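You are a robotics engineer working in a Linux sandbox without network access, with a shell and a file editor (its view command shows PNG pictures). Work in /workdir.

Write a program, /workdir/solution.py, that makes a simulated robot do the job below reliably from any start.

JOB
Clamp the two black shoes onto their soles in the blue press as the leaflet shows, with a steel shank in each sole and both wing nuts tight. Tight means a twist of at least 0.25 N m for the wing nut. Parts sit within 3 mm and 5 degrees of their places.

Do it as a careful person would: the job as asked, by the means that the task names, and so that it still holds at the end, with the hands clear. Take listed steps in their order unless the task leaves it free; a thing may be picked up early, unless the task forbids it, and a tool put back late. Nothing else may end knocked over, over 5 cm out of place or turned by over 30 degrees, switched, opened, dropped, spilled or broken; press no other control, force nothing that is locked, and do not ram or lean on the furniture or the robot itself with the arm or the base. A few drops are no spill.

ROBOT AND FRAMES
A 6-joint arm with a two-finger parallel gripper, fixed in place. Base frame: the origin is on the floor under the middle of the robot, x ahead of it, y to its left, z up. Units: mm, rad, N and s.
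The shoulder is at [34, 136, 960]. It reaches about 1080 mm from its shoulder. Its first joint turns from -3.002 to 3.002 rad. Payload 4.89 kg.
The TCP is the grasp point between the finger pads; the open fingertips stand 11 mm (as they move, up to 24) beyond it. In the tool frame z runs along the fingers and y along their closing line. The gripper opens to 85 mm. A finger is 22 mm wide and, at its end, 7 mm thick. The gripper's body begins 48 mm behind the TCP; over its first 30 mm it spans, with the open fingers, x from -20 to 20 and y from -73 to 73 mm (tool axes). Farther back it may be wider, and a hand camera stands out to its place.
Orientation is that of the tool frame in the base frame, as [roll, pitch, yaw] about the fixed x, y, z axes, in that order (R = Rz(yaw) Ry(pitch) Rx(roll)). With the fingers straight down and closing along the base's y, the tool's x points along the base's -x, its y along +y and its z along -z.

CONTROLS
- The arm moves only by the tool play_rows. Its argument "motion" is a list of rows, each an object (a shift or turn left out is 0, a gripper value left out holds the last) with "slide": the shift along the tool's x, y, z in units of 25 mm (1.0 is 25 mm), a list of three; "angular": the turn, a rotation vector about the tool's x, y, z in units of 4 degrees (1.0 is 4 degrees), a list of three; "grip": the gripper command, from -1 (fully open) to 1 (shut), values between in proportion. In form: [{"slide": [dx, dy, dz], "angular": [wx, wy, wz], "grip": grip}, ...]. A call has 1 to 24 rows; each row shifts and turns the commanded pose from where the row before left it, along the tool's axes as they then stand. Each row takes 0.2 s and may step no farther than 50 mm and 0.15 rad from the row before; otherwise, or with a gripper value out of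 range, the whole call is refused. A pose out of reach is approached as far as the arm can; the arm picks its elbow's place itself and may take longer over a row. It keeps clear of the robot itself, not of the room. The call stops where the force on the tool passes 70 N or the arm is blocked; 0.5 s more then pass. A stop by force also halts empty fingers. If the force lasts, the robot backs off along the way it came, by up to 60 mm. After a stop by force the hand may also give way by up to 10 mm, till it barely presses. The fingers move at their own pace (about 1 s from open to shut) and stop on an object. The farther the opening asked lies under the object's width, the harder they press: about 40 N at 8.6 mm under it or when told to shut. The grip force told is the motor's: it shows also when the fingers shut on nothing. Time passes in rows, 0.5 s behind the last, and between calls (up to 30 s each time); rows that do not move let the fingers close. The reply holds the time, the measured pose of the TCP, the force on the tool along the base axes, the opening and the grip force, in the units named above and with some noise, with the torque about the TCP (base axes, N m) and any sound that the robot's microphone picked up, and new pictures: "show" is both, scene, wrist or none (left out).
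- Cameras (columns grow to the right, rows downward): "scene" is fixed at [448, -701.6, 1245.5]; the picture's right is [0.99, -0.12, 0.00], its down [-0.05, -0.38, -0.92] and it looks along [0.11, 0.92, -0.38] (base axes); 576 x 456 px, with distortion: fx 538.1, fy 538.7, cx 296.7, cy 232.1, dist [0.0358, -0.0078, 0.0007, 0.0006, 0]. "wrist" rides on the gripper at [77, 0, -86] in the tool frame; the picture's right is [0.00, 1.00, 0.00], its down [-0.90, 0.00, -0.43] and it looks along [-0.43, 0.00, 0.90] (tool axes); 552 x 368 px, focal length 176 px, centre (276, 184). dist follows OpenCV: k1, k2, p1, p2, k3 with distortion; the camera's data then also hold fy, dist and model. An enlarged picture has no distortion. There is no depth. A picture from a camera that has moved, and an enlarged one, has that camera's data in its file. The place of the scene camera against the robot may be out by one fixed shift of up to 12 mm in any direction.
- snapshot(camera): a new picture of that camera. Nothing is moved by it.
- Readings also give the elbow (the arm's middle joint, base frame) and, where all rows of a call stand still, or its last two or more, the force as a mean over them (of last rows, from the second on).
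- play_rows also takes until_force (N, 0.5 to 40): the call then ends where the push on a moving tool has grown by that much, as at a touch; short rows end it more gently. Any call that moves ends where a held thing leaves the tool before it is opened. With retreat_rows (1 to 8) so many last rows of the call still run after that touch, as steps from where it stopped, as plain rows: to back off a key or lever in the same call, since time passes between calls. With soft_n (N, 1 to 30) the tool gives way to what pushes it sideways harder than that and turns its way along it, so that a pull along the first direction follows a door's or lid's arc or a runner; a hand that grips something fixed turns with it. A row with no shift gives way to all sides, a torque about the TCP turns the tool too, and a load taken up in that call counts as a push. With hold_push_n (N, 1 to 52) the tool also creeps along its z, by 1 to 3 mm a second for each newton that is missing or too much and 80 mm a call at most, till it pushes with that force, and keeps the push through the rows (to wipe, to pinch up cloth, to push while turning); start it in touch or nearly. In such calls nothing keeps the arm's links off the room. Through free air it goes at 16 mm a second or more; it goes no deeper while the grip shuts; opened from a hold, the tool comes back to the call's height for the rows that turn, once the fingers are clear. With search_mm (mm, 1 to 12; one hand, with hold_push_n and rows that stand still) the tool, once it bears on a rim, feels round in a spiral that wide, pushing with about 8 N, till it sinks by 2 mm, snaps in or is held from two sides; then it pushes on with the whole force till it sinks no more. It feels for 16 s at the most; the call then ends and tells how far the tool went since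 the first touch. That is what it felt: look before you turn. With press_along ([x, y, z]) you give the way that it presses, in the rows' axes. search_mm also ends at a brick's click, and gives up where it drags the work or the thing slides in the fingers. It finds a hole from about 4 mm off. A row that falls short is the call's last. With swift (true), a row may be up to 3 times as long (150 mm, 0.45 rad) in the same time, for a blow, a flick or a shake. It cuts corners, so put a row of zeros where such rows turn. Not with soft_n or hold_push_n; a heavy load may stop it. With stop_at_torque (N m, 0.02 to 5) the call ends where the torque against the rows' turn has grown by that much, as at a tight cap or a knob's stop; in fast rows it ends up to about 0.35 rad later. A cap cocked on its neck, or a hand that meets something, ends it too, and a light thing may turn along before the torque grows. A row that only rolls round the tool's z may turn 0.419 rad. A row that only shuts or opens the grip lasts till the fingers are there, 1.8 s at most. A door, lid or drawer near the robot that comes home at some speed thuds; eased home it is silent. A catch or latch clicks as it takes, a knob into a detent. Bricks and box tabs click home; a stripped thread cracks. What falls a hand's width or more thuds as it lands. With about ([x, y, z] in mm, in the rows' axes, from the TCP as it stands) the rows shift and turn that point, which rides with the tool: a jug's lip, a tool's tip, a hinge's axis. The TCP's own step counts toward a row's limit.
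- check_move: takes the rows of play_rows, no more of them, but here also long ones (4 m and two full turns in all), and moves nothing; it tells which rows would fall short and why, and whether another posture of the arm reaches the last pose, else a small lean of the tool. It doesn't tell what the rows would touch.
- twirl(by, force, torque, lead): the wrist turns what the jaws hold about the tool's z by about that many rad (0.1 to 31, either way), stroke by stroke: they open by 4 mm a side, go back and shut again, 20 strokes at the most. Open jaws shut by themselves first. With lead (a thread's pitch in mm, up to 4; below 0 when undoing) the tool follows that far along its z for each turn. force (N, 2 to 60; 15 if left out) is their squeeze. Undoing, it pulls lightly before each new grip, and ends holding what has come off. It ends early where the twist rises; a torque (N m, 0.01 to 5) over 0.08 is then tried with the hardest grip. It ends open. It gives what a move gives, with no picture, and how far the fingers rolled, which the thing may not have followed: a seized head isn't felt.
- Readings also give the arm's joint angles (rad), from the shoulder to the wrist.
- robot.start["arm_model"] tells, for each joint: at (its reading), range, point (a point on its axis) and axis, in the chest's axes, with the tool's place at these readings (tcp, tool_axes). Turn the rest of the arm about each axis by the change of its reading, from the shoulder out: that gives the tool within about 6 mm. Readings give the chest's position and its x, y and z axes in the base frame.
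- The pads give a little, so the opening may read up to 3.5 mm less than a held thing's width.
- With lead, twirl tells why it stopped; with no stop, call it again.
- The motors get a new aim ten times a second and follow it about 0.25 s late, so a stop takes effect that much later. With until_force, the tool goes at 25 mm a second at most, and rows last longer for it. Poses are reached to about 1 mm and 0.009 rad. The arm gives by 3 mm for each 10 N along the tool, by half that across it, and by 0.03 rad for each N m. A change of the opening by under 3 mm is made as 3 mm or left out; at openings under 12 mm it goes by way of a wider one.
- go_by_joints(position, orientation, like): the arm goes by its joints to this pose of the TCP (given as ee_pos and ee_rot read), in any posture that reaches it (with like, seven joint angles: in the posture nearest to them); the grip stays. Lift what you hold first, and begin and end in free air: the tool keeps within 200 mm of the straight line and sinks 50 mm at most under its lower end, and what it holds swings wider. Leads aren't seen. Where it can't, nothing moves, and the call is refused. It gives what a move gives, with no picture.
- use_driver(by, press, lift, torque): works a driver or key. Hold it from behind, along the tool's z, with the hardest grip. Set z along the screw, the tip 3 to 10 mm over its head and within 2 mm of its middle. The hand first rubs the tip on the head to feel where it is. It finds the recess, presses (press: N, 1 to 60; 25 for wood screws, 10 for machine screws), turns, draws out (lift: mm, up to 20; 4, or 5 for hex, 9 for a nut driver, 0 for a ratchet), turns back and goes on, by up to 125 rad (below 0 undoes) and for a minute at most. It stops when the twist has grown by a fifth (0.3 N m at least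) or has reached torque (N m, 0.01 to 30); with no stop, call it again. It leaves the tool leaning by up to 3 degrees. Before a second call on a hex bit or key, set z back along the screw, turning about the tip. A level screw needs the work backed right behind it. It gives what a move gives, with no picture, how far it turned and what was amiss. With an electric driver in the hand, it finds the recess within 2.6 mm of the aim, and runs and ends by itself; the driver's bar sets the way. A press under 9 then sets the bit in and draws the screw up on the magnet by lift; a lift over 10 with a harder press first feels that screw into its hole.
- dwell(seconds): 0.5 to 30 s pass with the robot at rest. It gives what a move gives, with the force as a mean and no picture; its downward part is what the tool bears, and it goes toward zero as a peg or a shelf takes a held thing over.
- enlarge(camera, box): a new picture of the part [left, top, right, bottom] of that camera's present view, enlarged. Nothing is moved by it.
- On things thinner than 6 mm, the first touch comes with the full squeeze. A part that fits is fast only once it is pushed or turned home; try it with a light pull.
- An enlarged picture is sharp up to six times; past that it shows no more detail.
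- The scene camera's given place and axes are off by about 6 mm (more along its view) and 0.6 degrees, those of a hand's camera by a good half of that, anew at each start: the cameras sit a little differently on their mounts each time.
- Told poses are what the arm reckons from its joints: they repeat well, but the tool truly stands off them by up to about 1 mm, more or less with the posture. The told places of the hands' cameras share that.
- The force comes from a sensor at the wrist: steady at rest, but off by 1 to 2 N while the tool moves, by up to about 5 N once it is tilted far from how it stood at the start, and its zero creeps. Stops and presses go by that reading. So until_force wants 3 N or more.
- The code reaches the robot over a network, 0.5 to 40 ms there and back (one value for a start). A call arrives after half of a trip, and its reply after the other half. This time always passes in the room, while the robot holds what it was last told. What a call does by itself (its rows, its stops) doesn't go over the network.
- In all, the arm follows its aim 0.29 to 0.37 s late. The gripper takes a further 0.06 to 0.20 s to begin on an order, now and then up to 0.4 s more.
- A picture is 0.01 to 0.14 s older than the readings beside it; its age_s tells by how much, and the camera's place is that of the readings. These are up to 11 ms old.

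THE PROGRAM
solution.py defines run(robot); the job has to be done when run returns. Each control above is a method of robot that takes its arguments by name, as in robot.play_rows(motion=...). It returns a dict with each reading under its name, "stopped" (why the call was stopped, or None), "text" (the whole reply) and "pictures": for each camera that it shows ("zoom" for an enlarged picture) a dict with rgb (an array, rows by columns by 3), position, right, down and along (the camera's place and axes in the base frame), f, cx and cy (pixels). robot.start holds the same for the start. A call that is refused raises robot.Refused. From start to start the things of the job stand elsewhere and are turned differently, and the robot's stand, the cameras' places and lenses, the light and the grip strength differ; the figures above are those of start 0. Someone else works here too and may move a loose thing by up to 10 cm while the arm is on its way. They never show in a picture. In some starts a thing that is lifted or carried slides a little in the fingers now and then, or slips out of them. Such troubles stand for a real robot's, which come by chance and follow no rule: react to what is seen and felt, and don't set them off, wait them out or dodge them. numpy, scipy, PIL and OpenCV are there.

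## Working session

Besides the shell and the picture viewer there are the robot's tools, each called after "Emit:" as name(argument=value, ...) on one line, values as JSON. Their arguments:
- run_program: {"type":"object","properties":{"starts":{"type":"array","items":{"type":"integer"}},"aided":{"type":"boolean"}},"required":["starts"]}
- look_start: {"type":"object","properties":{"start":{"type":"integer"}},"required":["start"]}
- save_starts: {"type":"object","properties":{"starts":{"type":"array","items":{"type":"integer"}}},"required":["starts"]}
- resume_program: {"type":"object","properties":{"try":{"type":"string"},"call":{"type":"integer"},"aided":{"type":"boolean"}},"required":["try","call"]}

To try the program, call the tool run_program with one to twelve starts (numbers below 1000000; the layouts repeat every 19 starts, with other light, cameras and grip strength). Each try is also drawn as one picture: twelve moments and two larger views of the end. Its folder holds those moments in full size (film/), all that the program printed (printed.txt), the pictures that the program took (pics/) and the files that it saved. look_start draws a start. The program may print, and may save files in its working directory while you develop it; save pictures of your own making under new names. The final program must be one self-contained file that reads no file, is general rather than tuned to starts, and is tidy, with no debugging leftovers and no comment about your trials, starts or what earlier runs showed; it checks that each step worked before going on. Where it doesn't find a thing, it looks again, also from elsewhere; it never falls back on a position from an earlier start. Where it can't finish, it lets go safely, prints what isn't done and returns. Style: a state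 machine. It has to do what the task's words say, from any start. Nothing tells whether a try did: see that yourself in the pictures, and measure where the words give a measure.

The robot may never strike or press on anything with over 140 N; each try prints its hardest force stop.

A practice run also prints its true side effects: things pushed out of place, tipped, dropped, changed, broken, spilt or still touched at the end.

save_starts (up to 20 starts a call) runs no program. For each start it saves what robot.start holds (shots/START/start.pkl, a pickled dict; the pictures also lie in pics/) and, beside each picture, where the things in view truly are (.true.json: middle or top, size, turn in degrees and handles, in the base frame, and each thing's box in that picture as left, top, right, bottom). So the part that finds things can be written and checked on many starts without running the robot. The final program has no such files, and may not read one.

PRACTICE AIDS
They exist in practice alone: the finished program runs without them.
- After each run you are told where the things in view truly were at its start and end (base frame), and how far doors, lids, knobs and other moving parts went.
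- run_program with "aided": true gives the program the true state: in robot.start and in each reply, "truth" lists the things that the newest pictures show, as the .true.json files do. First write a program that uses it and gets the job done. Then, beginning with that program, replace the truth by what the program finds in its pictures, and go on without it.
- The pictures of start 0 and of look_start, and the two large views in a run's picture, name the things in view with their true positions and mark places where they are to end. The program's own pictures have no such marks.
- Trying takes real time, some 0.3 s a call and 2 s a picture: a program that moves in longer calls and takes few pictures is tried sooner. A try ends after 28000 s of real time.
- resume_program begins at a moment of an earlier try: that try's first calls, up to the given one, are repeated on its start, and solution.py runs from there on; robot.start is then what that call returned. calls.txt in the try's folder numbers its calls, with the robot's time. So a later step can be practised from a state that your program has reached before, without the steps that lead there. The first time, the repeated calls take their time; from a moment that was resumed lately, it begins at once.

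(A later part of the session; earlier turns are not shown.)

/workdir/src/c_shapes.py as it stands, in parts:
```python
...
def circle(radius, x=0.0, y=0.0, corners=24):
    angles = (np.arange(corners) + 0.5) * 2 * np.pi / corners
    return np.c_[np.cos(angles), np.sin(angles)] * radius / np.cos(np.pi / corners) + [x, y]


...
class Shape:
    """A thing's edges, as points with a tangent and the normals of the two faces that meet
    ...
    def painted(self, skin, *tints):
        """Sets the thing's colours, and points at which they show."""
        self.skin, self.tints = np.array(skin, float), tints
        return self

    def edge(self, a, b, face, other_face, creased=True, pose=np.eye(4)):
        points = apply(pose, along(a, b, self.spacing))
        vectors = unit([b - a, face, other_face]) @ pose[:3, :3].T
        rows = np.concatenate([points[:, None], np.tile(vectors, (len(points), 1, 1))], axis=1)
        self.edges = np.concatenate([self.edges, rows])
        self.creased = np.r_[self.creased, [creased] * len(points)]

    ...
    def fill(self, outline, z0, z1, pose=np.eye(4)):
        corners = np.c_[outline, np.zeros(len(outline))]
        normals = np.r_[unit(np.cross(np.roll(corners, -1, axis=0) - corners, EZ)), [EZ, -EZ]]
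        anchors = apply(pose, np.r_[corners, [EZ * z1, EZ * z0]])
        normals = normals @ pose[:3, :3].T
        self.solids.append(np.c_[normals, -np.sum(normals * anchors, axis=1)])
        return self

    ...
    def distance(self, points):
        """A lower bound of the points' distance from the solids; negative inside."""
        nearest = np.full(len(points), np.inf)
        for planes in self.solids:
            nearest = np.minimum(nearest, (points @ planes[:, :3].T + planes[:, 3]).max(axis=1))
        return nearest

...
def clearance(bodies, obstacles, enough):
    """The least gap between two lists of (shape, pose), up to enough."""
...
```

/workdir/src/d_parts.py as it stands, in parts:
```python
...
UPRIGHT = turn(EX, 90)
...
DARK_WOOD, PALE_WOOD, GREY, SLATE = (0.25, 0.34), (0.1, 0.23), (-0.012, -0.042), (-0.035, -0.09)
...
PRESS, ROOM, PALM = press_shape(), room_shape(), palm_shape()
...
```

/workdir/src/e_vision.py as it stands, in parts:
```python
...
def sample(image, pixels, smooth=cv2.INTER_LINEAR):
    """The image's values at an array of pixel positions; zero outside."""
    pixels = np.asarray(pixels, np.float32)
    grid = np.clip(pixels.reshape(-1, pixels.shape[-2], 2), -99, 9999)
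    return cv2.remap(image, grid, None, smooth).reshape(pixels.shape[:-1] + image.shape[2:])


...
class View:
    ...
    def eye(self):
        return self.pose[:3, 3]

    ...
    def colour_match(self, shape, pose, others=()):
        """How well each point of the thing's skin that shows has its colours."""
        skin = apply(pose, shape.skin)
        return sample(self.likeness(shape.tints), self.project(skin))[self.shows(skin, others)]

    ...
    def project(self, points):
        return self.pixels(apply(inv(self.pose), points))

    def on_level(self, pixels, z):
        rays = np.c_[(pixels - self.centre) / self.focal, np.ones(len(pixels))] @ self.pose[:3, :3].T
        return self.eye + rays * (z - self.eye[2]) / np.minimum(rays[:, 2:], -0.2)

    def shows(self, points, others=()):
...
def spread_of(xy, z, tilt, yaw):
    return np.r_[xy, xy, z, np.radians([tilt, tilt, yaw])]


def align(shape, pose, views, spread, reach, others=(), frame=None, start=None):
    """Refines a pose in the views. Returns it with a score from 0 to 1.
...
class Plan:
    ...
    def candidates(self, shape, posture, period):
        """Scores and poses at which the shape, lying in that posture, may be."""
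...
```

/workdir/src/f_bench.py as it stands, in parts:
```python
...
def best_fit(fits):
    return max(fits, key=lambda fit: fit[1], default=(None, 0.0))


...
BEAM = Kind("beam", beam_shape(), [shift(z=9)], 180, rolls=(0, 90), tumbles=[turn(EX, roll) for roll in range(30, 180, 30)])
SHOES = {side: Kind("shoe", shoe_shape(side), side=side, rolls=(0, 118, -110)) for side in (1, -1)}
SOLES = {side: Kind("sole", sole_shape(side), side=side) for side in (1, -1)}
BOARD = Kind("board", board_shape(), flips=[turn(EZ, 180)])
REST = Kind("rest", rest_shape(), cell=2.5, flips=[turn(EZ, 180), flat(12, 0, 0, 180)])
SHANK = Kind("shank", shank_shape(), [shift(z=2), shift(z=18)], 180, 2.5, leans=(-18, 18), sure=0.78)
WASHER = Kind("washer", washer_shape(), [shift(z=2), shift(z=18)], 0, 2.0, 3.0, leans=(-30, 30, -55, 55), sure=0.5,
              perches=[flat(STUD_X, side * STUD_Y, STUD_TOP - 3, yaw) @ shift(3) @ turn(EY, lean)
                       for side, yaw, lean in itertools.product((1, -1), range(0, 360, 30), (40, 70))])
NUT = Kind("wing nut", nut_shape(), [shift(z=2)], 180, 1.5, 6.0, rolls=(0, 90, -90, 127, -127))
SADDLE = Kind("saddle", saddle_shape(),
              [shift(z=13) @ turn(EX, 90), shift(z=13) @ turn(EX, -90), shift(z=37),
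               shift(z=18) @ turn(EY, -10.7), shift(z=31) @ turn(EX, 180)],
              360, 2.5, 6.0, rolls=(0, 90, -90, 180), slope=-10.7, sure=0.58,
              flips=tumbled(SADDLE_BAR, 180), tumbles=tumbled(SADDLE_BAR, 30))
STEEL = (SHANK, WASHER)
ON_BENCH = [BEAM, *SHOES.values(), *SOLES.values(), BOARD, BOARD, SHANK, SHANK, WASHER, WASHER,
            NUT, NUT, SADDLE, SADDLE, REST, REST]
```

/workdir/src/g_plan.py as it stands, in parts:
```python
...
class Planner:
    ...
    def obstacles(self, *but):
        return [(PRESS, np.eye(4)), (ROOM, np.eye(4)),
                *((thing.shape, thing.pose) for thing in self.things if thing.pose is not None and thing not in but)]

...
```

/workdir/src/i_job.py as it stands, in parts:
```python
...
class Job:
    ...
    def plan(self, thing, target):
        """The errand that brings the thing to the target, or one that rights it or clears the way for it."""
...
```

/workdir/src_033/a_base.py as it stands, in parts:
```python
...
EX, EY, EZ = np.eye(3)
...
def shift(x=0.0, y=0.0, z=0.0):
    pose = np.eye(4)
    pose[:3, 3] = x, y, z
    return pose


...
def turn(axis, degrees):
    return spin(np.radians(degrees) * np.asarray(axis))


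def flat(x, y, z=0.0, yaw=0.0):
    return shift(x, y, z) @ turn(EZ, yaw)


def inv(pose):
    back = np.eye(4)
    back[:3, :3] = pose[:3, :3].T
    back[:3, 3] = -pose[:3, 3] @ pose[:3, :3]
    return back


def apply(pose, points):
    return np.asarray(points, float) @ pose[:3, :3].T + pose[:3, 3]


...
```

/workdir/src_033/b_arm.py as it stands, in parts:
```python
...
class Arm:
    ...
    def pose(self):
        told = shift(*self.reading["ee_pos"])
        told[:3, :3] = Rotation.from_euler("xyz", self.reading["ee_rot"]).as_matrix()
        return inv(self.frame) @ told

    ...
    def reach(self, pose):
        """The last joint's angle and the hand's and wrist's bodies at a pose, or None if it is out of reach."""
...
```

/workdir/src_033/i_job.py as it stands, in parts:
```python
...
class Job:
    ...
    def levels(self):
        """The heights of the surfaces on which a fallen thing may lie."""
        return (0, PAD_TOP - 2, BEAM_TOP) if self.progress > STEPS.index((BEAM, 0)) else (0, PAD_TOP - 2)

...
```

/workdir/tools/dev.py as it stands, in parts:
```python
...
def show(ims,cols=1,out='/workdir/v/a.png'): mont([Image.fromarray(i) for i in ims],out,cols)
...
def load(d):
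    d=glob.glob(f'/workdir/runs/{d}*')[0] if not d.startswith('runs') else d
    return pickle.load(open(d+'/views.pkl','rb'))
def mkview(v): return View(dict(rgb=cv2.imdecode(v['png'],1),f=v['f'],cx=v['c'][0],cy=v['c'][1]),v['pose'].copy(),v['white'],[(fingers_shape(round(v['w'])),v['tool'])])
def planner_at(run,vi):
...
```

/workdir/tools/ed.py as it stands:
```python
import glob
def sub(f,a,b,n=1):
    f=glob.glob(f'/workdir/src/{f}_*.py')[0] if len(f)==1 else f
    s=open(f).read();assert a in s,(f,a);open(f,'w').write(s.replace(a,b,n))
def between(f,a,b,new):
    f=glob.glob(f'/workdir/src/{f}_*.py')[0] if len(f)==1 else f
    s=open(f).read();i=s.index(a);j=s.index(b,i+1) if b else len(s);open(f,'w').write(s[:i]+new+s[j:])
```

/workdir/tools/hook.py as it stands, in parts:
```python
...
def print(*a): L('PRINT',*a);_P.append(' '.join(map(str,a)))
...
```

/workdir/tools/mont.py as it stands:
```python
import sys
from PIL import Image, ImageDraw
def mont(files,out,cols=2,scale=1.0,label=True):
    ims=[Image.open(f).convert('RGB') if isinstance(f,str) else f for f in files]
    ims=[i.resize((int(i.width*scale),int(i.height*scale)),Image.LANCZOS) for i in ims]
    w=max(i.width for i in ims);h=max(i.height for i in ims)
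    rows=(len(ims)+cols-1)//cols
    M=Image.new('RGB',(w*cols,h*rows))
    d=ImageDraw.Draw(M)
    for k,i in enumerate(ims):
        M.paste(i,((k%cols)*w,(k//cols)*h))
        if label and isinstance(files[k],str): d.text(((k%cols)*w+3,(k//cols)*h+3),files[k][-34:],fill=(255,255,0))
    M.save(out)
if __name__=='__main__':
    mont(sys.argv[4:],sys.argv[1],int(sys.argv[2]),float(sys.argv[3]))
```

```bash
cd /workdir; export OMP_NUM_THREADS=1; cat src/e_vision.py | sed -n 1,305p; cat tools/mkcases.py tools/lw.py
```

```text
# ---------------------------------------------------------------- seeing

OPPONENT = np.array([[0.33, 0.33, 0.33], [0.7, -0.7, 0.0], [0.35, 0.35, -0.7]], np.float32)
WHITE_OUT = float(np.log(259))


def sample(image, pixels, smooth=cv2.INTER_LINEAR):
    """The image's values at an array of pixel positions; zero outside."""
    pixels = np.asarray(pixels, np.float32)
    grid = np.clip(pixels.reshape(-1, pixels.shape[-2], 2), -99, 9999)
    return cv2.remap(image, grid, None, smooth).reshape(pixels.shape[:-1] + image.shape[2:])


def edge_field(rgb, blur):
    """The squared colour gradient, as a vector at twice the gradient's angle."""
    colour = cv2.GaussianBlur(rgb @ OPPONENT.T, (0, 0), blur)
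    gx = cv2.Scharr(colour, -1, 1, 0, scale=1 / 32)
    gy = cv2.Scharr(colour, -1, 0, 1, scale=1 / 32)
    return np.dstack([(gx * gx - gy * gy).sum(axis=2), (2 * gx * gy).sum(axis=2)])


def faint_level(rgb):
    """The squared gradient at which an edge counts half."""
    return (1.2 + 0.018 * cv2.GaussianBlur(rgb.mean(axis=2), (0, 0), 3)) ** 2


def tint_of(levels):
    return levels[..., :2] - levels[..., 1:]


def doubled(normals):
    x, y = normals[..., 0], normals[..., 1]
    return np.stack([x * x - y * y, 2 * x * y], axis=-1)


def told_pose(picture):
    pose = shift(*picture["position"])
    axes = np.c_[picture["right"], picture["down"], picture["along"]]
    pose[:3, :3] = Rotation.from_matrix(axes).as_matrix()
    return pose


class View:
    """A picture with its camera's pose, and the things that may hide others in it."""

    def __init__(self, picture, pose, white=(0.0, 0.0), blockers=()):
        self.rgb = np.asarray(picture["rgb"], np.float32)
        self.size = np.array(self.rgb.shape[1::-1])
        self.focal = picture["f"]
        self.centre = np.array([picture["cx"], picture["cy"]]) - 0.5
        self.pose, self.white, self.blockers = pose, np.array(white), blockers
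        self.levels = np.log(cv2.GaussianBlur(self.rgb, (0, 0), 0.8) + 6)
        self.likeness, self.plan, self.hits = map(functools.cache, (self.likeness, self.plan, self.hits))
        self.field = edge_field(self.rgb, 0.6)
        self.faint = faint_level(self.rgb)

    @property
    def eye(self):
        return self.pose[:3, 3]

    def likeness(self, tints, grown=1):
        """For each pixel, from 0 to 1, how well it fits one of the colours, with sheen and glare."""
        best = np.full(self.faint.shape, 0.0 if tints else 1.0, np.float32)
        red, green, blue = cv2.split(self.levels)
        glare = np.clip((np.exp(red) - 136) / 90, 0, 1)
        for tint, washed in itertools.product(tints, (0, 0.5, 1)):
            depth = 1 - washed * np.maximum(0.5 * glare, 0.28 * (max(tint) > 0.5))
            warm, yellow = (white + depth * part for white, part in zip(self.white.tolist(), tint))
            red_off, green_off = red - np.minimum(blue + yellow + warm, WHITE_OUT), green - np.minimum(blue + yellow, WHITE_OUT)
            errors = (red_off - green_off) / (0.04 + 0.1 * depth * abs(tint[0])), green_off / (0.06 + 0.1 * depth * abs(tint[1]))
            best = np.maximum(best, np.exp(-0.5 * (errors[0] ** 2 + errors[1] ** 2)))
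        return cv2.dilate(np.minimum(1.5 * best, 1), np.ones((grown, grown)))

    def plan(self, cell):
        """The part of the bench that lies well in view."""
        corners = self.on_level(rectangle(0, self.size[0], 0, self.size[1]), 0)[:, :2]
        low = np.max([corners.min(axis=0), self.eye[:2] - [360, 230], [BENCH_FRONT - 10, -680]], axis=0)
        high = np.min([corners.max(axis=0), self.eye[:2] + [360, 230], [BENCH_BACK, BENCH_SIDE]], axis=0)
        return Plan(self, low, np.maximum(high, low + 50), cell)

    def hits(self, kind, fallen):
        """Rough scores and poses for things of that kind, lying ready or fallen."""
        plan = self.plan(kind.cell)
        landed = [shift(z=level) @ posture for level in LEVELS
                  for posture in kind.landings + kind.leanings * (level < PAD_TOP)]
        return [hit for posture in [*kind.postures, *(landed if fallen else ())]
                for hit in plan.candidates(kind.shape, posture, kind.period or 180 * (tilt_of(posture) > 1))[:20]]

    def colour_match(self, shape, pose, others=()):
        """How well each point of the thing's skin that shows has its colours."""
        skin = apply(pose, shape.skin)
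        return sample(self.likeness(shape.tints), self.project(skin))[self.shows(skin, others)]

    def pixels(self, local):
        return local[..., :2] / np.maximum(local[..., 2:], 1) * self.focal + self.centre

    def project(self, points):
        return self.pixels(apply(inv(self.pose), points))

    def on_level(self, pixels, z):
        rays = np.c_[(pixels - self.centre) / self.focal, np.ones(len(pixels))] @ self.pose[:3, :3].T
        return self.eye + rays * (z - self.eye[2]) / np.minimum(rays[:, 2:], -0.2)

    def shows(self, points, others=()):
        pixels = self.project(points)
        shown = np.all((pixels > 3) & (pixels < self.size - 4), axis=1)
        rays = unit(points - self.eye)
        for shape, pose in [*self.blockers, *others]:
            back, toward = inv(pose), apply(pose, shape.ball[0]) - self.eye
            near = shown & (toward @ toward - (rays @ toward) ** 2 < shape.ball[1] ** 2)
            if shape.hiding and near.any():
                shown[near] = ~shape.hides(apply(back, self.eye), apply(back, points[near]), -0.3)
        return shown

    def edges_of(self, shape, pose, others=()):
        edges, outline = shape.seen_from(apply(inv(pose), self.eye))
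        shown = self.shows(apply(pose, edges[:, 0]), others)
        return edges[shown], outline[shown]

    def trace(self, edges, in_camera):
        """Where the edges lie in the picture, and their normals there."""
        pixels = self.pixels(apply(in_camera, edges[:, 0]))
        tangents = unit(self.pixels(apply(in_camera, edges[:, 0] + edges[:, 1])) - pixels)
        return pixels, tangents[:, ::-1] * [1, -1]

    def crossings(self, pixels, normals, reach, tints=()):
        """Offsets along the normals at which the picture has edges, their strengths, and
        from 0 to 1 how credible each is as an edge of a thing of these colours."""
        steps = np.arange(-np.ceil(reach) - 1, np.ceil(reach) + 1.1, 0.5)
        spots = pixels[:, None] + steps[:, None] * normals[:, None]
        power = np.maximum(np.einsum("nkj,nj->nk", sample(self.field, spots, cv2.INTER_CUBIC), doubled(normals)), 0)
        before, here, after = power[:, :-2], power[:, 1:-1], power[:, 2:]
        offsets = steps[1:-1] + 0.25 * np.clip((after - before) / (2 * here - before - after + 1e-6), -1, 1)
        peaks = here * (here > before) * (here >= after) / np.maximum(sample(self.faint, pixels), 1)[:, None]
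        credit = peaks / (1 + peaks) * (0.3 + 0.7 * sample(self.likeness(tints, 5), spots[:, 1:-1]))
        best = np.argsort(-peaks * credit, axis=1)[:, :4]
        return [np.take_along_axis(values, best, 1) for values in (offsets, np.sqrt(peaks), credit)]


def match_edges(sights, place, spread, reach, start=None, tints=()):
    """Finds the parameters at which model edges lie on the pictures' edges.

    sights is a list of (view, edges); place(parameters) gives the model's pose in each view's
    camera; spread is the expected size of each parameter, and reach how far (mm) to look.
    Returns the parameters and, for each view, how well each edge point is borne out."""
    spread = np.asarray(spread, float)
    free = np.flatnonzero(spread)
    values = np.zeros(len(spread)) if start is None else np.array(start, float)
    support = []
    for share in (1, 0.7, 0.5, 0.3, 0.15, 0, 0):
        poses = place(values)
        varied = [place(values + 1e-3 * spread * (np.arange(len(spread)) == k)) for k in free]
        blocks = []
        for index, (view, edges) in enumerate(sights):
            pixels, normals = view.trace(edges, poses[index])
            scale = view.focal / max(np.linalg.norm(apply(poses[index], edges[:, 0].mean(axis=0))), 1)
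            width = max(0.8, 0.25 * scale, min(0.5 * reach * scale * share, 20))
            slopes = [np.sum((view.pixels(apply(v[index], edges[:, 0])) - pixels) * normals, axis=1)
                      for v in varied]
            offsets, strengths, credit = view.crossings(pixels, normals, 2.5 * width, tints)
            blocks.append((1e3 * np.array(slopes).T / width, offsets / width, strengths, credit))
        slopes, offsets, strengths, credit = map(np.concatenate, zip(*blocks))
        appeal = credit * np.sqrt(strengths)
        step = np.zeros(len(free))
        for _ in range(4):
            weights = appeal * np.exp(-0.5 * (offsets - (slopes @ step)[:, None]) ** 2)
            weights /= weights.sum(axis=1, keepdims=True) + 0.3
            weights *= min(1.0, 40.0 * len(sights) / len(weights))
            normal = (slopes.T * weights.sum(axis=1)) @ slopes + 0.25 * np.eye(len(free))
            pull = slopes.T @ (weights * offsets).sum(axis=1) - 0.25 * values[free] / spread[free]
            step = np.linalg.solve(normal, pull)
        values[free] += step * spread[free]
        near = np.exp(-0.25 * (offsets - (slopes @ step)[:, None]) ** 2)
        borne = (near * credit).max(axis=1)
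        support = np.split(borne, np.cumsum([len(edges) for _, edges in sights])[:-1])
    return values, support


def rarity(normals):
    """Weights under which a long thing's few end points count about as much as its sides."""
    leverage = np.sum(normals @ np.linalg.inv(normals.T @ normals + 4 * np.eye(2)) * normals, axis=1) ** 0.8
    return leverage / leverage.mean()


def spread_of(xy, z, tilt, yaw):
    return np.r_[xy, xy, z, np.radians([tilt, tilt, yaw])]


def align(shape, pose, views, spread, reach, others=(), frame=None, start=None):
    """Refines a pose in the views. Returns it with a score from 0 to 1.

    The spread holds along and about the axes of the frame: by default the bench's, at the thing."""
    frame = shift(*pose[:3, 3]) if frame is None else frame
    in_frame = inv(frame) @ pose
    delta, score = np.zeros(6) if start is None else start, 0.0

    def moved(values):
        return frame @ shift(*values[:3]) @ spin(values[3:]) @ in_frame

    for distance in (reach, min(reach, 1.0)):
        sights = [(view, *view.edges_of(shape, moved(delta), others)) for view in views]
        sights = [sight for sight in sights if len(sight[1]) >= 12]
        if not sights:
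            return pose, 0.0
        cameras = [inv(view.pose) for view, _, _ in sights]
        delta, support = match_edges([sight[:2] for sight in sights], lambda values: cameras @ moved(values),
                                     spread, distance, delta, shape.tints)
        weights = np.concatenate([rarity(view.trace(edges, camera @ moved(delta))[1]) * np.where(outline, 1.0, 0.5)
                                  for camera, (view, edges, outline) in zip(cameras, sights)])
        score = np.concatenate(support) @ weights / (weights.sum() + 3)
    return moved(delta), score


class Plan:
    """A view redrawn as if taken straight down, for finding things anywhere in it.

    For each of a set of edge directions it holds how strong such an edge is near each cell."""

    DIRECTIONS, TILE = 12, 40

    def __init__(self, view, low, high, cell):
        self.view, self.cell, self.low = view, cell, np.array(low, float)
        xs, ys = (np.arange(a, b, cell / 2) for a, b in zip(low, high))
        points = np.dstack([*np.meshgrid(xs, ys), np.zeros((len(ys), len(xs)))])
        pixels = view.project(points)
        rgb = sample(cv2.GaussianBlur(view.rgb, (0, 0), 0.2 * cell * view.focal / view.eye[2]), pixels)
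        inside = np.all((pixels > 1) & (pixels < view.size - 2), axis=2).astype(np.uint8)
        field = edge_field(rgb, 0.6) * cv2.erode(inside, np.ones((5, 5)))[..., None]
        power = np.linalg.norm(field, axis=2) + 1e-6
        strength = power / (power + 2 * faint_level(rgb) + 0.5 * cv2.blur(power, (13, 13)))
        maps = []
        for angle in np.arange(self.DIRECTIONS) * 2 * np.pi / self.DIRECTIONS:
            agreement = np.maximum(field @ np.float32([np.cos(angle), np.sin(angle)]) / power, 0) ** 4
            near = cv2.GaussianBlur(cv2.dilate(strength * agreement, np.ones((3, 3))), (0, 0), 0.9)
            maps.append((255 * near[::2, ::2]).astype(np.uint8))
        self.border = int(260 / cell)
        maps = np.pad(maps, ((0, 0), *[(self.border, self.border + self.TILE)] * 2))
        self.windows = np.lib.stride_tricks.sliding_window_view(maps, (self.TILE, self.TILE), (1, 2))
        self.tiles = [(x, y) for y in range(0, len(ys) // 2, self.TILE) for x in range(0, len(xs) // 2, self.TILE)
                      if inside[2 * y:2 * (y + self.TILE), 2 * x:2 * (x + self.TILE)].mean() > 0.1]

    def candidates(self, shape, posture, period):
        """Scores and poses at which the shape, lying in that posture, may be."""
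        edges = shape.edges @ posture[:3, :3].T
        edges[:, 0] += posture[:3, 3]
        order = np.random.default_rng(0).permutation(len(edges))
        edges, creased = edges[order], shape.creased[order]
        radius = np.linalg.norm(edges[:, 0, :2], axis=1).max()
        yaws = np.arange(0, max(period, 1), np.degrees(1.8 * self.cell / radius))
        turns = Rotation.from_euler("z", yaws[:, None], degrees=True).as_matrix()
        eye = self.view.eye
        shrink = 1 - np.median(edges[creased, 0, 2]) / eye[2]
        found = []
        for tile in self.tiles:
            middle = self.low + (np.array(tile) + self.TILE // 2) * self.cell
            origin = np.r_[eye[:2] + (middle - eye[:2]) * shrink, 0]
            eyes = (eye - origin) @ turns
            facing = [eyes @ edges[:, k].T > np.sum(edges[:, k] * edges[:, 0], axis=1) for k in (2, 3)]
            shown = (facing[0] != facing[1]) | (facing[0] & creased)
            picked = np.argsort(~shown, axis=1, kind="stable")[:, :min(96, shown.sum(axis=1).min())]
            ends = [(edges[picked, 0] + k * edges[picked, 1]) @ turns.transpose(0, 2, 1) + origin - eye
                    for k in (0, 1)]
            start, end = (eye[:2] - rays[..., :2] * eye[2] / rays[..., 2:] for rays in ends)
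            angles = np.arctan2(*(end - start).transpose(2, 0, 1)) * -1
            direction = np.round(angles * self.DIRECTIONS / np.pi).astype(int) % self.DIRECTIONS
            cells = np.round((start - self.low) / self.cell).astype(int) + self.border - self.TILE // 2
            cells = np.clip(cells, 0, np.array(self.windows.shape[2:0:-1]) - 1)
            scores = self.windows[direction, cells[..., 1], cells[..., 0]].sum(axis=1, dtype=np.uint16)
            best = scores.max(axis=0)
            peaks = np.argwhere(best == cv2.dilate(best, np.ones((5, 5))))
            for y, x in peaks[np.argsort(best[tuple(peaks.T)])[-4:]]:
                place = origin[:2] + (np.array([x, y]) - self.TILE // 2) * self.cell * shrink
                found.append((best[y, x] / 255 / picked.shape[1],
                              flat(*place, 0, yaws[scores[:, y, x].argmax()]) @ posture))
        return sorted(found, key=lambda hit: -hit[0])


def find_press(view, low, high):
    """The press's pose on a bench top near the level 0, and its score."""
    hits = Plan(view, low, high, 4).candidates(PRESS, np.eye(4), 360)
    fits = [align(PRESS, pose, [view], spread_of(10, 10, 0.01, 4), 10) for _, pose in hits[:5]]
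    return max(fits, key=lambda fit: fit[1], default=(None, 0.0))


def calibrate(pictures, tools, mount, press):
    """Fits the camera's pose on the tool and the press's pose to pictures of the press and
    the open fingers, taken at these tool poses. Returns both and the worst picture's score."""
    count = len(pictures)
    views = [View(picture, tool @ mount) for picture, tool in zip(pictures, tools)]
    sights = [(view, view.edges_of(PRESS, press)[0]) for view in views]
    sights += [(view, finger_edges()) for view in views]
    spread = np.r_[spread_of(4, 4, 0.4, 0.4), spread_of(10, 10, 0, 2), [0.3] * 3 * count]

    def place(values):
        camera = nudged(mount, values[:6])
        slack = values[12:].reshape(count, 3)
        return [inv(shift(*off) @ tool @ camera) @ nudged(press, values[6:12])
                for off, tool in zip(slack, tools)] + [inv(camera)] * count

    values = None
    for used, reach in ((count, 16), (count, 4), (2 * count, 5), (2 * count, 1)):
        values, support = match_edges(sights[:used], place, spread, reach, values)
    return nudged(mount, values[:6]), nudged(press, values[6:12]), min(np.mean(s) for s in support)
# mkcases.py RUNS : stores the wide views of each look_for as cases/NAME.pkl
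exec(open('/workdir/tools/dev.py').read())
KEY={'sole':'gum','shoe':'black','saddle':'press saddle'}
n=collections.Counter()
for d in sorted(sum([glob.glob(f'runs/{a}*') for a in sys.argv[1:]],[])):
    try: V,F=load(d)
    except Exception: continue
    last=[]
    for name,si,T,ids in F:
        if len(ids) not in (2,3,4) or ids!=list(range(ids[0],ids[0]+len(ids))): continue
        if not all(abs(V[i]['tool'][2,3]-260)<3 for i in ids): continue
        k=ON_BENCH[si];Fi=inv(V[ids[0]]['frame']);th=V[ids[0]]['things']
        tr={tuple(t['centre']):t for i in ids for t in V[i]['truth'] or [] if 'tilt' in t and KEY.get(k.name,k.name) in t['name']}
        known=[apply(p,kk.shape.bounds.mean(0)) for kk,p in zip(ON_BENCH,th) if p is not None and kk.name==k.name]
        tr=[(apply(Fi,c),t['tilt']) for c,t in tr.items() if all(np.linalg.norm(apply(Fi,c)-q)>12 for q in known)]
        vs=[mkview(V[i]) for i in ids]
        tr=[t for t in tr if any(v.shows(t[0][None])[0] for v in vs)]
        if not tr or any(np.allclose(tr[0][0],l,atol=1) for l in last): continue
        last.append(tr[0][0])
        pickle.dump((si,[V[i] for i in ids],th,tr,T),open(f'cases/{d[5:8]}_{d.split("start")[1]}_{ids[0]}_{k.name.split()[-1]}.pkl','wb'));n[k.name]+=1
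print(n)
exec(open('/workdir/tools/dev.py').read())
from multiprocessing import Pool
cv2.setNumThreads(1)
exec(sys.argv[1] if len(sys.argv)>1 else '')
def one(f):
    si,V,th,tr,T=pickle.load(open(f,'rb'));k=ON_BENCH[si]
    others=[(PRESS,np.eye(4)),(ROOM,np.eye(4))]+[(kk.shape,p) for kk,p in zip(ON_BENCH,th) if p is not None]
    vs=[mkview(v) for v in V];p,s=k.search(vs,others,True)
    e=99 if p is None else min(np.linalg.norm(c-p[:3,3]) for c,_ in tr)
    q,t=k.search(vs,others+[(k.shape,p)],True) if e<9 else (p,s)
    return f'{f[6:-11]} t{tr[0][1]} e{e:.0f} {s:.2f} | false {t:.2f} {"" if q is None else (q[:3,3].round().astype(int).tolist(),round(tilt_of(q)))}'
for r in Pool(2).imap(one,sorted(glob.glob('cases/*washer.pkl'))): print(r)
```

```bash
cd /workdir; export OMP_NUM_THREADS=1; python3 tools/mkcases.py 039; cat > /tmp/a.py <<'E'
exec(open('/workdir/tools/dev.py').read())
ims=[]
for f in sorted(glob.glob('cases/*washer.pkl')):
    si,V,th,tr,T=pickle.load(open(f,'rb'))
    if 70<tr[0][1]<110:
        print(f,tr)
        for v in V[:3]:
            v=mkview(v);c=v.project(tr[0][0][None])[0].astype(int);r=34
            im=np.pad(v.rgb.astype(np.uint8),((200,200),(200,200),(0,0)))[c[1]+200-r:c[1]+200+r,c[0]+200-r:c[0]+200+r]
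            ims.append(cv2.resize(im,(240,240),interpolation=cv2.INTER_CUBIC))
        ims+= [np.zeros((240,240,3),np.uint8)]*(3-len(V[:3]))
show(ims,3)
j=planner_at('039_start250',166);obs=j.planner.obstacles()
for p in (-22,-26,-28,-30):
    T=flat(117,197,27)@turn(EY,180+p);r=j.arm.reach(T);print(p,[round(clearance([x],obs,40)) for x in r[1]])
E
python3 /tmp/a.py
```

```text
Counter({'washer': 20, 'wing nut': 10, 'saddle': 9, 'beam': 3, 'shank': 3, 'shoe': 1})
cases/033_232_156_washer.pkl [(array([ -21.29, -119.31,  150.46]), 108)]
cases/034_245_195_washer.pkl [(array([-53.77, 124.1 ,  28.47]), 90)]
cases/039_252_141_washer.pkl [(array([ 22.74, 272.08,  12.15]), 90)]
cases/039_255_240_washer.pkl [(array([  16.52, -348.9 ,   11.62]), 90)]
cases/039_258_125_washer.pkl [(array([-83.06, 243.4 ,  20.82]), 90)]
-22 [29, 7, 20, 40]
-26 [30, 6, 17, 38]
-28 [27, 3, 18, 32]
-30 [23, 0, 11, 35]
```

View /workdir/v/a.png

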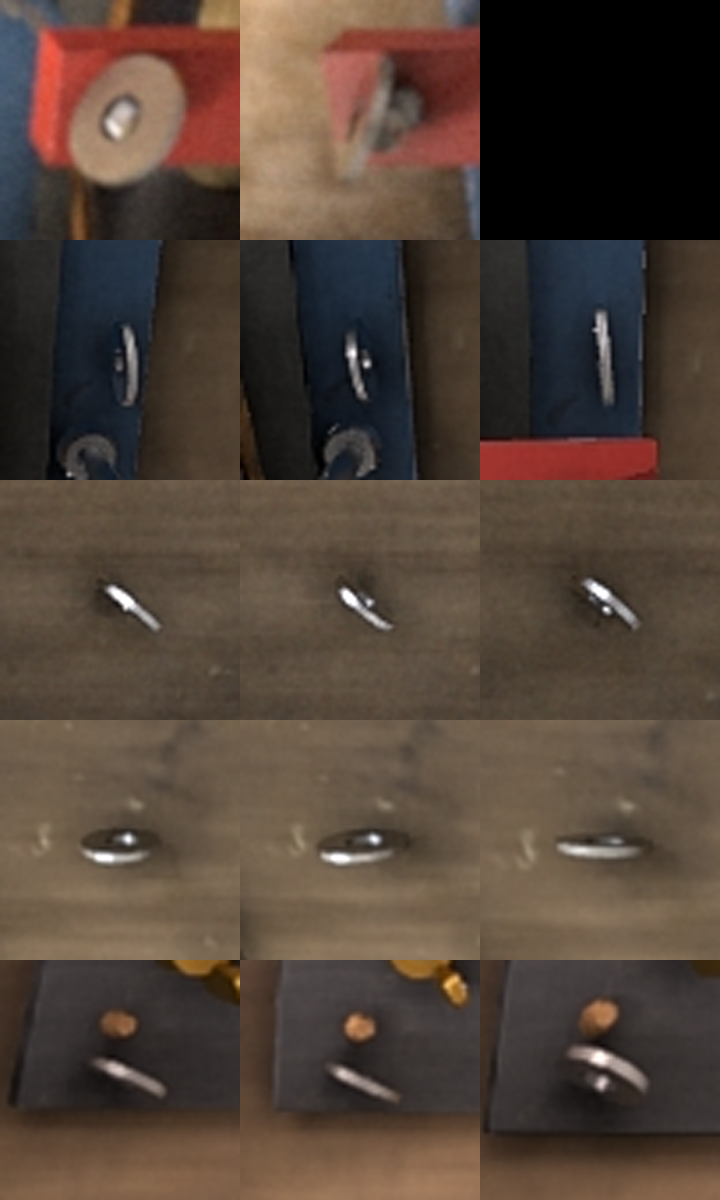

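```bash
cd /workdir; sed -n 1,156p src/c_shapes.py
```

```text
# ---------------------------------------------------------------- shapes

def circle(radius, x=0.0, y=0.0, corners=24):
    angles = (np.arange(corners) + 0.5) * 2 * np.pi / corners
    return np.c_[np.cos(angles), np.sin(angles)] * radius / np.cos(np.pi / corners) + [x, y]


def rectangle(x0, x1, y0, y1):
    return np.array([[x0, y0], [x1, y0], [x1, y1], [x0, y1]], float)


def inset(outline, depth):
    """An anticlockwise outline moved inward."""
    tangents = unit(unit(np.roll(outline, -1, axis=0) - outline) + unit(outline - np.roll(outline, 1, axis=0)))
    return outline + depth * tangents[:, ::-1] * [-1, 1]


def along(a, b, spacing):
    count = max(1, int(round(np.linalg.norm(b - a) / spacing)))
    return a + (b - a) * ((np.arange(count) + 0.5) / count)[:, None]


class Shape:
    """A thing's edges, as points with a tangent and the normals of the two faces that meet
    there, the convex solids that fill it, as sets of planes, and its colours."""

    def __init__(self, spacing, hiding=True):
        self.spacing, self.hiding = spacing, hiding
        self.edges = np.zeros((0, 4, 3))
        self.creased = np.zeros(0, bool)
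        self.solids = []
        self.tints, self.skin = (), np.zeros((0, 3))

    @property
    def points(self):
        return self.edges[:, 0]

    def bounds(self):
        return np.array([self.points.min(axis=0), self.points.max(axis=0)])

    def ball(self):
        middle = self.bounds.mean(axis=0)
        return middle, np.linalg.norm(self.points - middle, axis=1).max()

    def painted(self, skin, *tints):
        """Sets the thing's colours, and points at which they show."""
        self.skin, self.tints = np.array(skin, float), tints
        return self

    def edge(self, a, b, face, other_face, creased=True, pose=np.eye(4)):
        points = apply(pose, along(a, b, self.spacing))
        vectors = unit([b - a, face, other_face]) @ pose[:3, :3].T
        rows = np.concatenate([points[:, None], np.tile(vectors, (len(points), 1, 1))], axis=1)
        self.edges = np.concatenate([self.edges, rows])
        self.creased = np.r_[self.creased, [creased] * len(points)]

    def ring(self, outline, z, face=EZ, wall=1.0, pose=np.eye(4)):
        """A closed edge, anticlockwise; with wall=0 it shows only from the side of its face."""
        corners = np.c_[outline, np.broadcast_to(z, len(outline))]
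        for a, b in zip(corners, np.roll(corners, -1, axis=0)):
            side = wall * unit(np.cross(b - a, EZ)) + (1 - wall) * face
            self.edge(a, b, face, side, pose=pose)
        return self

    def fill(self, outline, z0, z1, pose=np.eye(4)):
        corners = np.c_[outline, np.zeros(len(outline))]
        normals = np.r_[unit(np.cross(np.roll(corners, -1, axis=0) - corners, EZ)), [EZ, -EZ]]
        anchors = apply(pose, np.r_[corners, [EZ * z1, EZ * z0]])
        normals = normals @ pose[:3, :3].T
        self.solids.append(np.c_[normals, -np.sum(normals * anchors, axis=1)])
        return self

    def prism(self, outline, z0, z1, pose=np.eye(4)):
        self.ring(outline, z1, EZ, pose=pose).ring(outline, z0, -EZ, pose=pose)
        corners = np.c_[outline, np.zeros(len(outline))]
        walls = unit(np.cross(np.roll(corners, -1, axis=0) - corners, EZ))
        if z1 - z0 > 1.5 * self.spacing:
            for corner, wall, previous in zip(corners, walls, np.roll(walls, 1, axis=0)):
                self.edge(corner + EZ * z0, corner + EZ * z1, wall, previous, wall @ previous < 0.5, pose)
        return self.fill(outline, z0, z1, pose)

    def box(self, x0, x1, y0, y1, z0, z1):
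        return self.prism(rectangle(x0, x1, y0, y1), z0, z1)

    def loft(self, sections):
        """A smooth skin over a row of arches."""
        faces = unit(np.cross(sections[1:, :-1] - sections[:-1, 1:], sections[:-1, :-1] - sections[1:, 1:]))
        faces = np.pad(faces, ((1, 1), (1, 1), (0, 0)))
        faces[0], faces[-1], faces[:, 0], faces[:, -1] = -EX, EX, -EZ, -EZ
        for i, j in np.ndindex(sections.shape[:2]):
            if i + 1 < len(sections):
                self.edge(sections[i, j], sections[i + 1, j], faces[i + 1, j], faces[i + 1, j + 1], False)
            if j + 1 < sections.shape[1]:
                self.edge(sections[i, j], sections[i, j + 1], faces[i, j + 1], faces[i + 1, j + 1], False)
        for arch, face in ((sections[0], -EX), (sections[-1], EX)):
            self.edge(arch[0], arch[-1], face, -EZ, False)
        for pair in zip(sections[:, ::2], sections[1:, ::2]):
            self.solids.append(ConvexHull(np.concatenate(pair)).equations + [0, 0, 0, 1])
        return self

    def colourless(self):
        return copy.copy(self).painted(self.skin)

    def narrowed(self, share):
        """The shape with its edges squeezed along y."""
        narrow = copy.copy(self)
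        narrow.edges = self.edges * [1, share, 1]
        return narrow

    def distance(self, points):
        """A lower bound of the points' distance from the solids; negative inside."""
        nearest = np.full(len(points), np.inf)
        for planes in self.solids:
            nearest = np.minimum(nearest, (points @ planes[:, :3].T + planes[:, 3]).max(axis=1))
        return nearest

    def hides(self, eye, points, margin=-0.3):
        """Which of the points the solids, grown by the margin, hide from the eye."""
        hidden = np.zeros(len(points), bool)
        for planes in self.solids:
            outside = planes[:, :3] @ eye + planes[:, 3] - margin
            slope = (points - eye) @ planes[:, :3].T + 1e-9
            crossing = -outside / slope
            enter = np.where(slope < 0, crossing, 0).max(axis=1)
            leave = np.where(slope > 0, crossing, 1).min(axis=1)
            hidden |= np.maximum(enter, 0) < np.minimum(leave, 1)
        return hidden

    def seen_from(self, eye):
        """The edges that show from the eye, and which of them are outlines."""
        facing = np.einsum("nij,nj->ni", self.edges[:, 2:], eye - self.points) > 0
        outline = facing[:, 0] != facing[:, 1]
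        shown = np.flatnonzero(outline | (facing[:, 0] & self.creased))
        shown = shown[~self.hides(eye, self.points[shown])]
        return self.edges[shown], outline[shown]


def clearance(bodies, obstacles, enough):
    """The least gap between two lists of (shape, pose), up to enough."""
    least = enough
    for (body, body_pose), (obstacle, obstacle_pose) in itertools.product(bodies, obstacles):
        relative = inv(obstacle_pose) @ body_pose
        span = np.linalg.norm(apply(relative, body.ball[0]) - obstacle.ball[0])
        if span > body.ball[1] + obstacle.ball[1] + least:
            continue
        for solid, points in ((obstacle, apply(relative, body.points)),
                              (body, apply(inv(relative), obstacle.points))):
            near = np.all((points > solid.bounds[0] - enough) & (points < solid.bounds[1] + enough), axis=1)
            if near.any():
                least = min(least, solid.distance(points[near]).min())
    return least
```

```bash
cd /workdir; export OMP_NUM_THREADS=1; cp -r src src_039; cat > /tmp/a.py <<'E'
exec(open('/workdir/tools/dev.py').read())
from multiprocessing import Pool
cv2.setNumThreads(1)
def rim_shape(w=0.3):
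    arc=circle(14,corners=32)[10:22]
    shape=Shape(1.2)
    for z,(a,b) in itertools.product((-w,2+w),zip(arc,arc[1:])):
        shape.edge(np.r_[a,z],np.r_[b,z],np.r_[a+b,0],np.r_[a+b,0])
    shape.fill(circle(14),0,2)
    return shape.painted(np.c_[arc,np.ones(len(arc))],GREY)
RIM=rim_shape()
def ridge(v,pose,others):
    sk=apply(pose,RIM.skin);ok=v.shows(sk,others)
    L=[sample(v.levels,v.project(sk+d*pose[:3,2])).mean(-1) for d in (0,-4,4)]
    return np.clip((L[0]-np.maximum(L[1],L[2]))/0.25,0,1)[ok]
def one(f):
    si,V,th,tr,T=pickle.load(open(f,'rb'));k=ON_BENCH[si]
    others=[(PRESS,np.eye(4)),(ROOM,np.eye(4))]+[(kk.shape,p) for kk,p in zip(ON_BENCH,th) if p is not None]
    vs=[mkview(v) for v in V];t0=time.time()
    hits=[h for v in vs for z in (14,30) for h in v.plan(2.0).candidates(RIM,shift(z=z)@turn(EY,90),180)[:20]]
    hits=sorted(hits,key=lambda h:-h[0]);out=[]
    for i,(s0,p) in enumerate(hits):
        p,s=align(RIM,p,vs,spread_of(6,6,.3,20),6,others)
        c=np.concatenate([v.colour_match(RIM,p,others) for v in vs]);r=np.concatenate([ridge(v,p,others) for v in vs])
        if len(c)>10: out.append((s,c.mean(),r.mean(),len(c),i,min(np.linalg.norm(q-p[:3,3]) for q,_ in tr),*p[:3,3]))
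    out=np.array(sorted(out,key=lambda o:-o[0]*o[2]))
    return f'{f[6:-11]} t{tr[0][1]} {time.time()-t0:.0f}s true {out[out[:,5]<6][:1].round(2).tolist()} false {out[out[:,5]>12][:1].round(2).tolist()}'
fs=sorted(glob.glob('cases/*washer.pkl'),key=lambda f:abs(pickle.load(open(f,'rb'))[3][0][1]-90))
for r in Pool(2).imap(one,fs[:20]): print(r)
E
python3 /tmp/a.py
```

```text
034_245_195 t90 3s true [] false [[0.62, 0.0, 0.67, 36.0, 99.0, 96.59, -124.84, 59.24, 36.9]]
039_258_125 t90 3s true [] false [[0.76, 0.5, 0.94, 24.0, 104.0, 244.49, 92.24, 73.08, 14.86]]
039_255_240 t90 3s true [] false [[0.61, 0.0, 0.56, 36.0, 39.0, 335.17, -123.95, -44.6, 14.38]]
039_252_141 t90 3s true [] false [[0.83, 0.75, 1.0, 35.0, 116.0, 207.19, 84.08, 74.62, 25.3]]
033_232_156 t108 2s true [] false [[0.48, 0.0, 0.71, 24.0, 47.0, 237.37, -115.46, 54.0, 18.41]]
036_241_13 t58 3s true [] false [[0.67, 0.19, 0.39, 16.0, 33.0, 171.02, -123.8, 60.25, 5.37]]
036_246_13 t150 3s true [] false [[0.22, 0.01, 0.81, 24.0, 54.0, 184.83, -164.23, 160.79, -0.28]]
039_253_141 t25 3s true [] false [[0.7, 0.36, 0.98, 20.0, 101.0, 248.92, 93.79, 72.94, 14.18]]
039_255_223 t0 3s true [] false [[0.38, 0.1, 0.87, 36.0, 2.0, 66.52, -167.41, 175.89, -14.58]]
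039_250_159 t0 2s true [] false [[0.72, 0.76, 0.47, 36.0, 93.0, 144.08, 111.74, 55.43, 27.33]]
030_209_228 t0 2s true [] false [[0.36, 0.0, 0.75, 24.0, 8.0, 149.23, -115.06, 50.93, 29.8]]
039_257_215 t0 3s true [] false [[0.63, 0.55, 0.74, 17.0, 105.0, 173.39, 104.81, 60.52, 33.4]]
034_242_223 t180 3s true [] false [[0.57, 0.0, 0.85, 27.0, 73.0, 154.09, -114.16, 45.24, 17.51]]
039_255_196 t0 3s true [] false [[0.57, 0.07, 0.63, 19.0, 74.0, 275.44, -124.14, -96.07, 9.5]]
039_257_234 t0 3s true [] false [[0.57, 0.25, 0.59, 34.0, 68.0, 111.94, -114.27, 55.83, 27.85]]
039_253_202 t0 3s true [] false [[0.56, 0.0, 0.5, 31.0, 65.0, 251.45, -123.35, 20.25, 8.71]]
034_242_210 t0 2s true [] false [[0.58, 0.0, 0.67, 12.0, 51.0, 309.65, -114.46, -58.22, 14.06]]
039_253_160 t180 3s true [] false [[0.75, 0.31, 0.91, 24.0, 111.0, 159.79, 87.72, 75.53, 18.08]]
039_257_246 t0 3s true [] false [[0.79, 0.03, 0.66, 36.0, 55.0, 74.06, -125.42, 85.1, 22.78]]
039_254_280 t0 2s true [] false [[0.85, 0.55, 0.94, 24.0, 73.0, 174.64, 98.96, 70.8, 19.27]]
```

```bash
cd /workdir; export OMP_NUM_THREADS=1; cat > /tmp/e.py <<'E'
exec(open('/workdir/tools/ed.py').read())
sub('e','''    def colour_match(self''','''    def glints(self):
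        """The pixels at the middle of short bright streaks."""
        bright = cv2.morphologyEx(self.levels[..., 2], cv2.MORPH_TOPHAT, np.ones((7, 7))) > 0.3
        _, _, boxes, middles = cv2.connectedComponentsWithStats(bright.astype(np.uint8))
        return middles[np.abs(np.hypot(*boxes[:, 2:4].T) - 23) < 13]

    def colour_match(self''')
between('f','STEEL = (SHANK',None,'''STEEL = (SHANK, WASHER)
ON_BENCH = [BEAM, *SHOES.values(), *SOLES.values(), BOARD, BOARD, SHANK, SHANK, WASHER, WASHER,
            NUT, NUT, SADDLE, SADDLE, REST, REST]


def find_standing_washer(views, others):
    """A level pose whose x and z span a washer that stands on its edge, and a score.

    The faces of such a washer mirror the ground, so it shows only by its bright rim."""
    rim = apply(UPRIGHT, np.c_[circle(14)[2:10], np.zeros(8)])

    def shine(pose, hiders=()):
        points, contrasts = apply(pose, rim), []
        for view in views:
            on, *beside = (sample(view.levels, view.project(points + y * pose[:3, 1])) for y in (0, -4.5, 4.5))
            contrasts.extend((on - np.maximum(*beside)).min(axis=1)[view.shows(points, hiders)])
        return np.clip(np.divide(contrasts, 0.4), 0, 1).sum() / max(len(contrasts), 2.5 * len(rim))

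    spots = [spot - 12 * EZ for view in views for z in (24, 32, 41) for spot in view.on_level(view.glints(), z)]
    poses = [max((flat(*spot, yaw) for yaw in range(0, 180, 10)), key=shine) for spot in spots
             if all(shape.distance(apply(inv(at), [spot]))[0] > 7 for shape, at in others)]
    return best_fit((pose, shine(pose, others)) for pose in poses)
''')
E
python3 /tmp/e.py; cat > /tmp/a.py <<'E'
exec(open('/workdir/tools/dev.py').read())
from multiprocessing import Pool
cv2.setNumThreads(1)
def one(f):
    si,V,th,tr,T=pickle.load(open(f,'rb'));k=ON_BENCH[si]
    others=[(PRESS,np.eye(4)),(ROOM,np.eye(4))]+[(kk.shape,p) for kk,p in zip(ON_BENCH,th) if p is not None]
    vs=[mkview(v) for v in V];t0=time.time()
    p,s=find_standing_washer(vs,others)
    return f'{f[6:-11]} t{tr[0][1]} {time.time()-t0:.0f}s {s:.2f} '+('' if p is None else f'e{min(np.linalg.norm(q-p[:3,3]) for q,_ in tr):.0f}'+(f' {p[:3,3].round()}' if s>.4 else ''))
fs=sorted(glob.glob('cases/*washer.pkl'),key=lambda f:abs(pickle.load(open(f,'rb'))[3][0][1]-90))
print(' | '.join(Pool(2).imap(one,fs)))
E
python3 /tmp/a.py
```

```text
034_245_195 t90 1s 0.92 e1 [-55. 124.  29.] | 039_258_125 t90 1s 0.95 e5 [-86. 240.  20.] | 039_255_240 t90 1s 0.82 e4 [  17. -345.   12.] | 039_252_141 t90 1s 0.89 e4 [ 20. 269.  12.] | 033_232_156 t108 0s 0.21 e274 | 036_241_13 t58 1s 0.25 e192 | 036_246_13 t150 1s 0.46 e300 [149. 418.  20.] | 039_253_141 t25 0s 0.26 e42 | 039_255_223 t0 1s 0.28 e137 | 039_250_159 t0 0s 0.21 e142 | 030_209_228 t0 0s 0.37 e189 | 039_257_215 t0 1s 0.23 e153 | 034_242_223 t180 1s 0.46 e171 [-162.  206.   12.] | 039_255_196 t0 1s 0.19 e59 | 039_257_234 t0 1s 0.18 e239 | 039_253_202 t0 1s 0.30 e236 | 034_242_210 t0 1s 0.47 e251 [-158.  121.   12.] | 039_253_160 t180 1s 0.36 e225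 | 039_257_246 t0 1s 0.23 e54 | 039_254_280 t0 1s 0.33 e243 | 039_257_268 t180 1s 0.20 e237 | 039_253_181 t0 1s 0.67 e214 [-163. -342.   12.] | 039_250_140 t0 1s 0.20 e74 | 031_227_109 t0 0s 0.25 e268 | 034_242_273 t180 1s 0.36 e203 | 027_132_113 t0 0s 0.29 e209 | 034_242_197 t180 1s 0.15 e243 | 039_255_209 t0 1s 0.20 e52 | 027_132_123 t0 0s 0.27 e188 | 034_242_251 t180 1s 0.36 e198 | 039_254_259 t0 1s 0.27 e256 | 039_250_208 t0 1s 0.21 e618 | 039_257_283 t180 1s 0.22 e235 | 030_209_152 t0 0s 0.37 e191 | 033_232_147 t180 0s 0.01 e346
```

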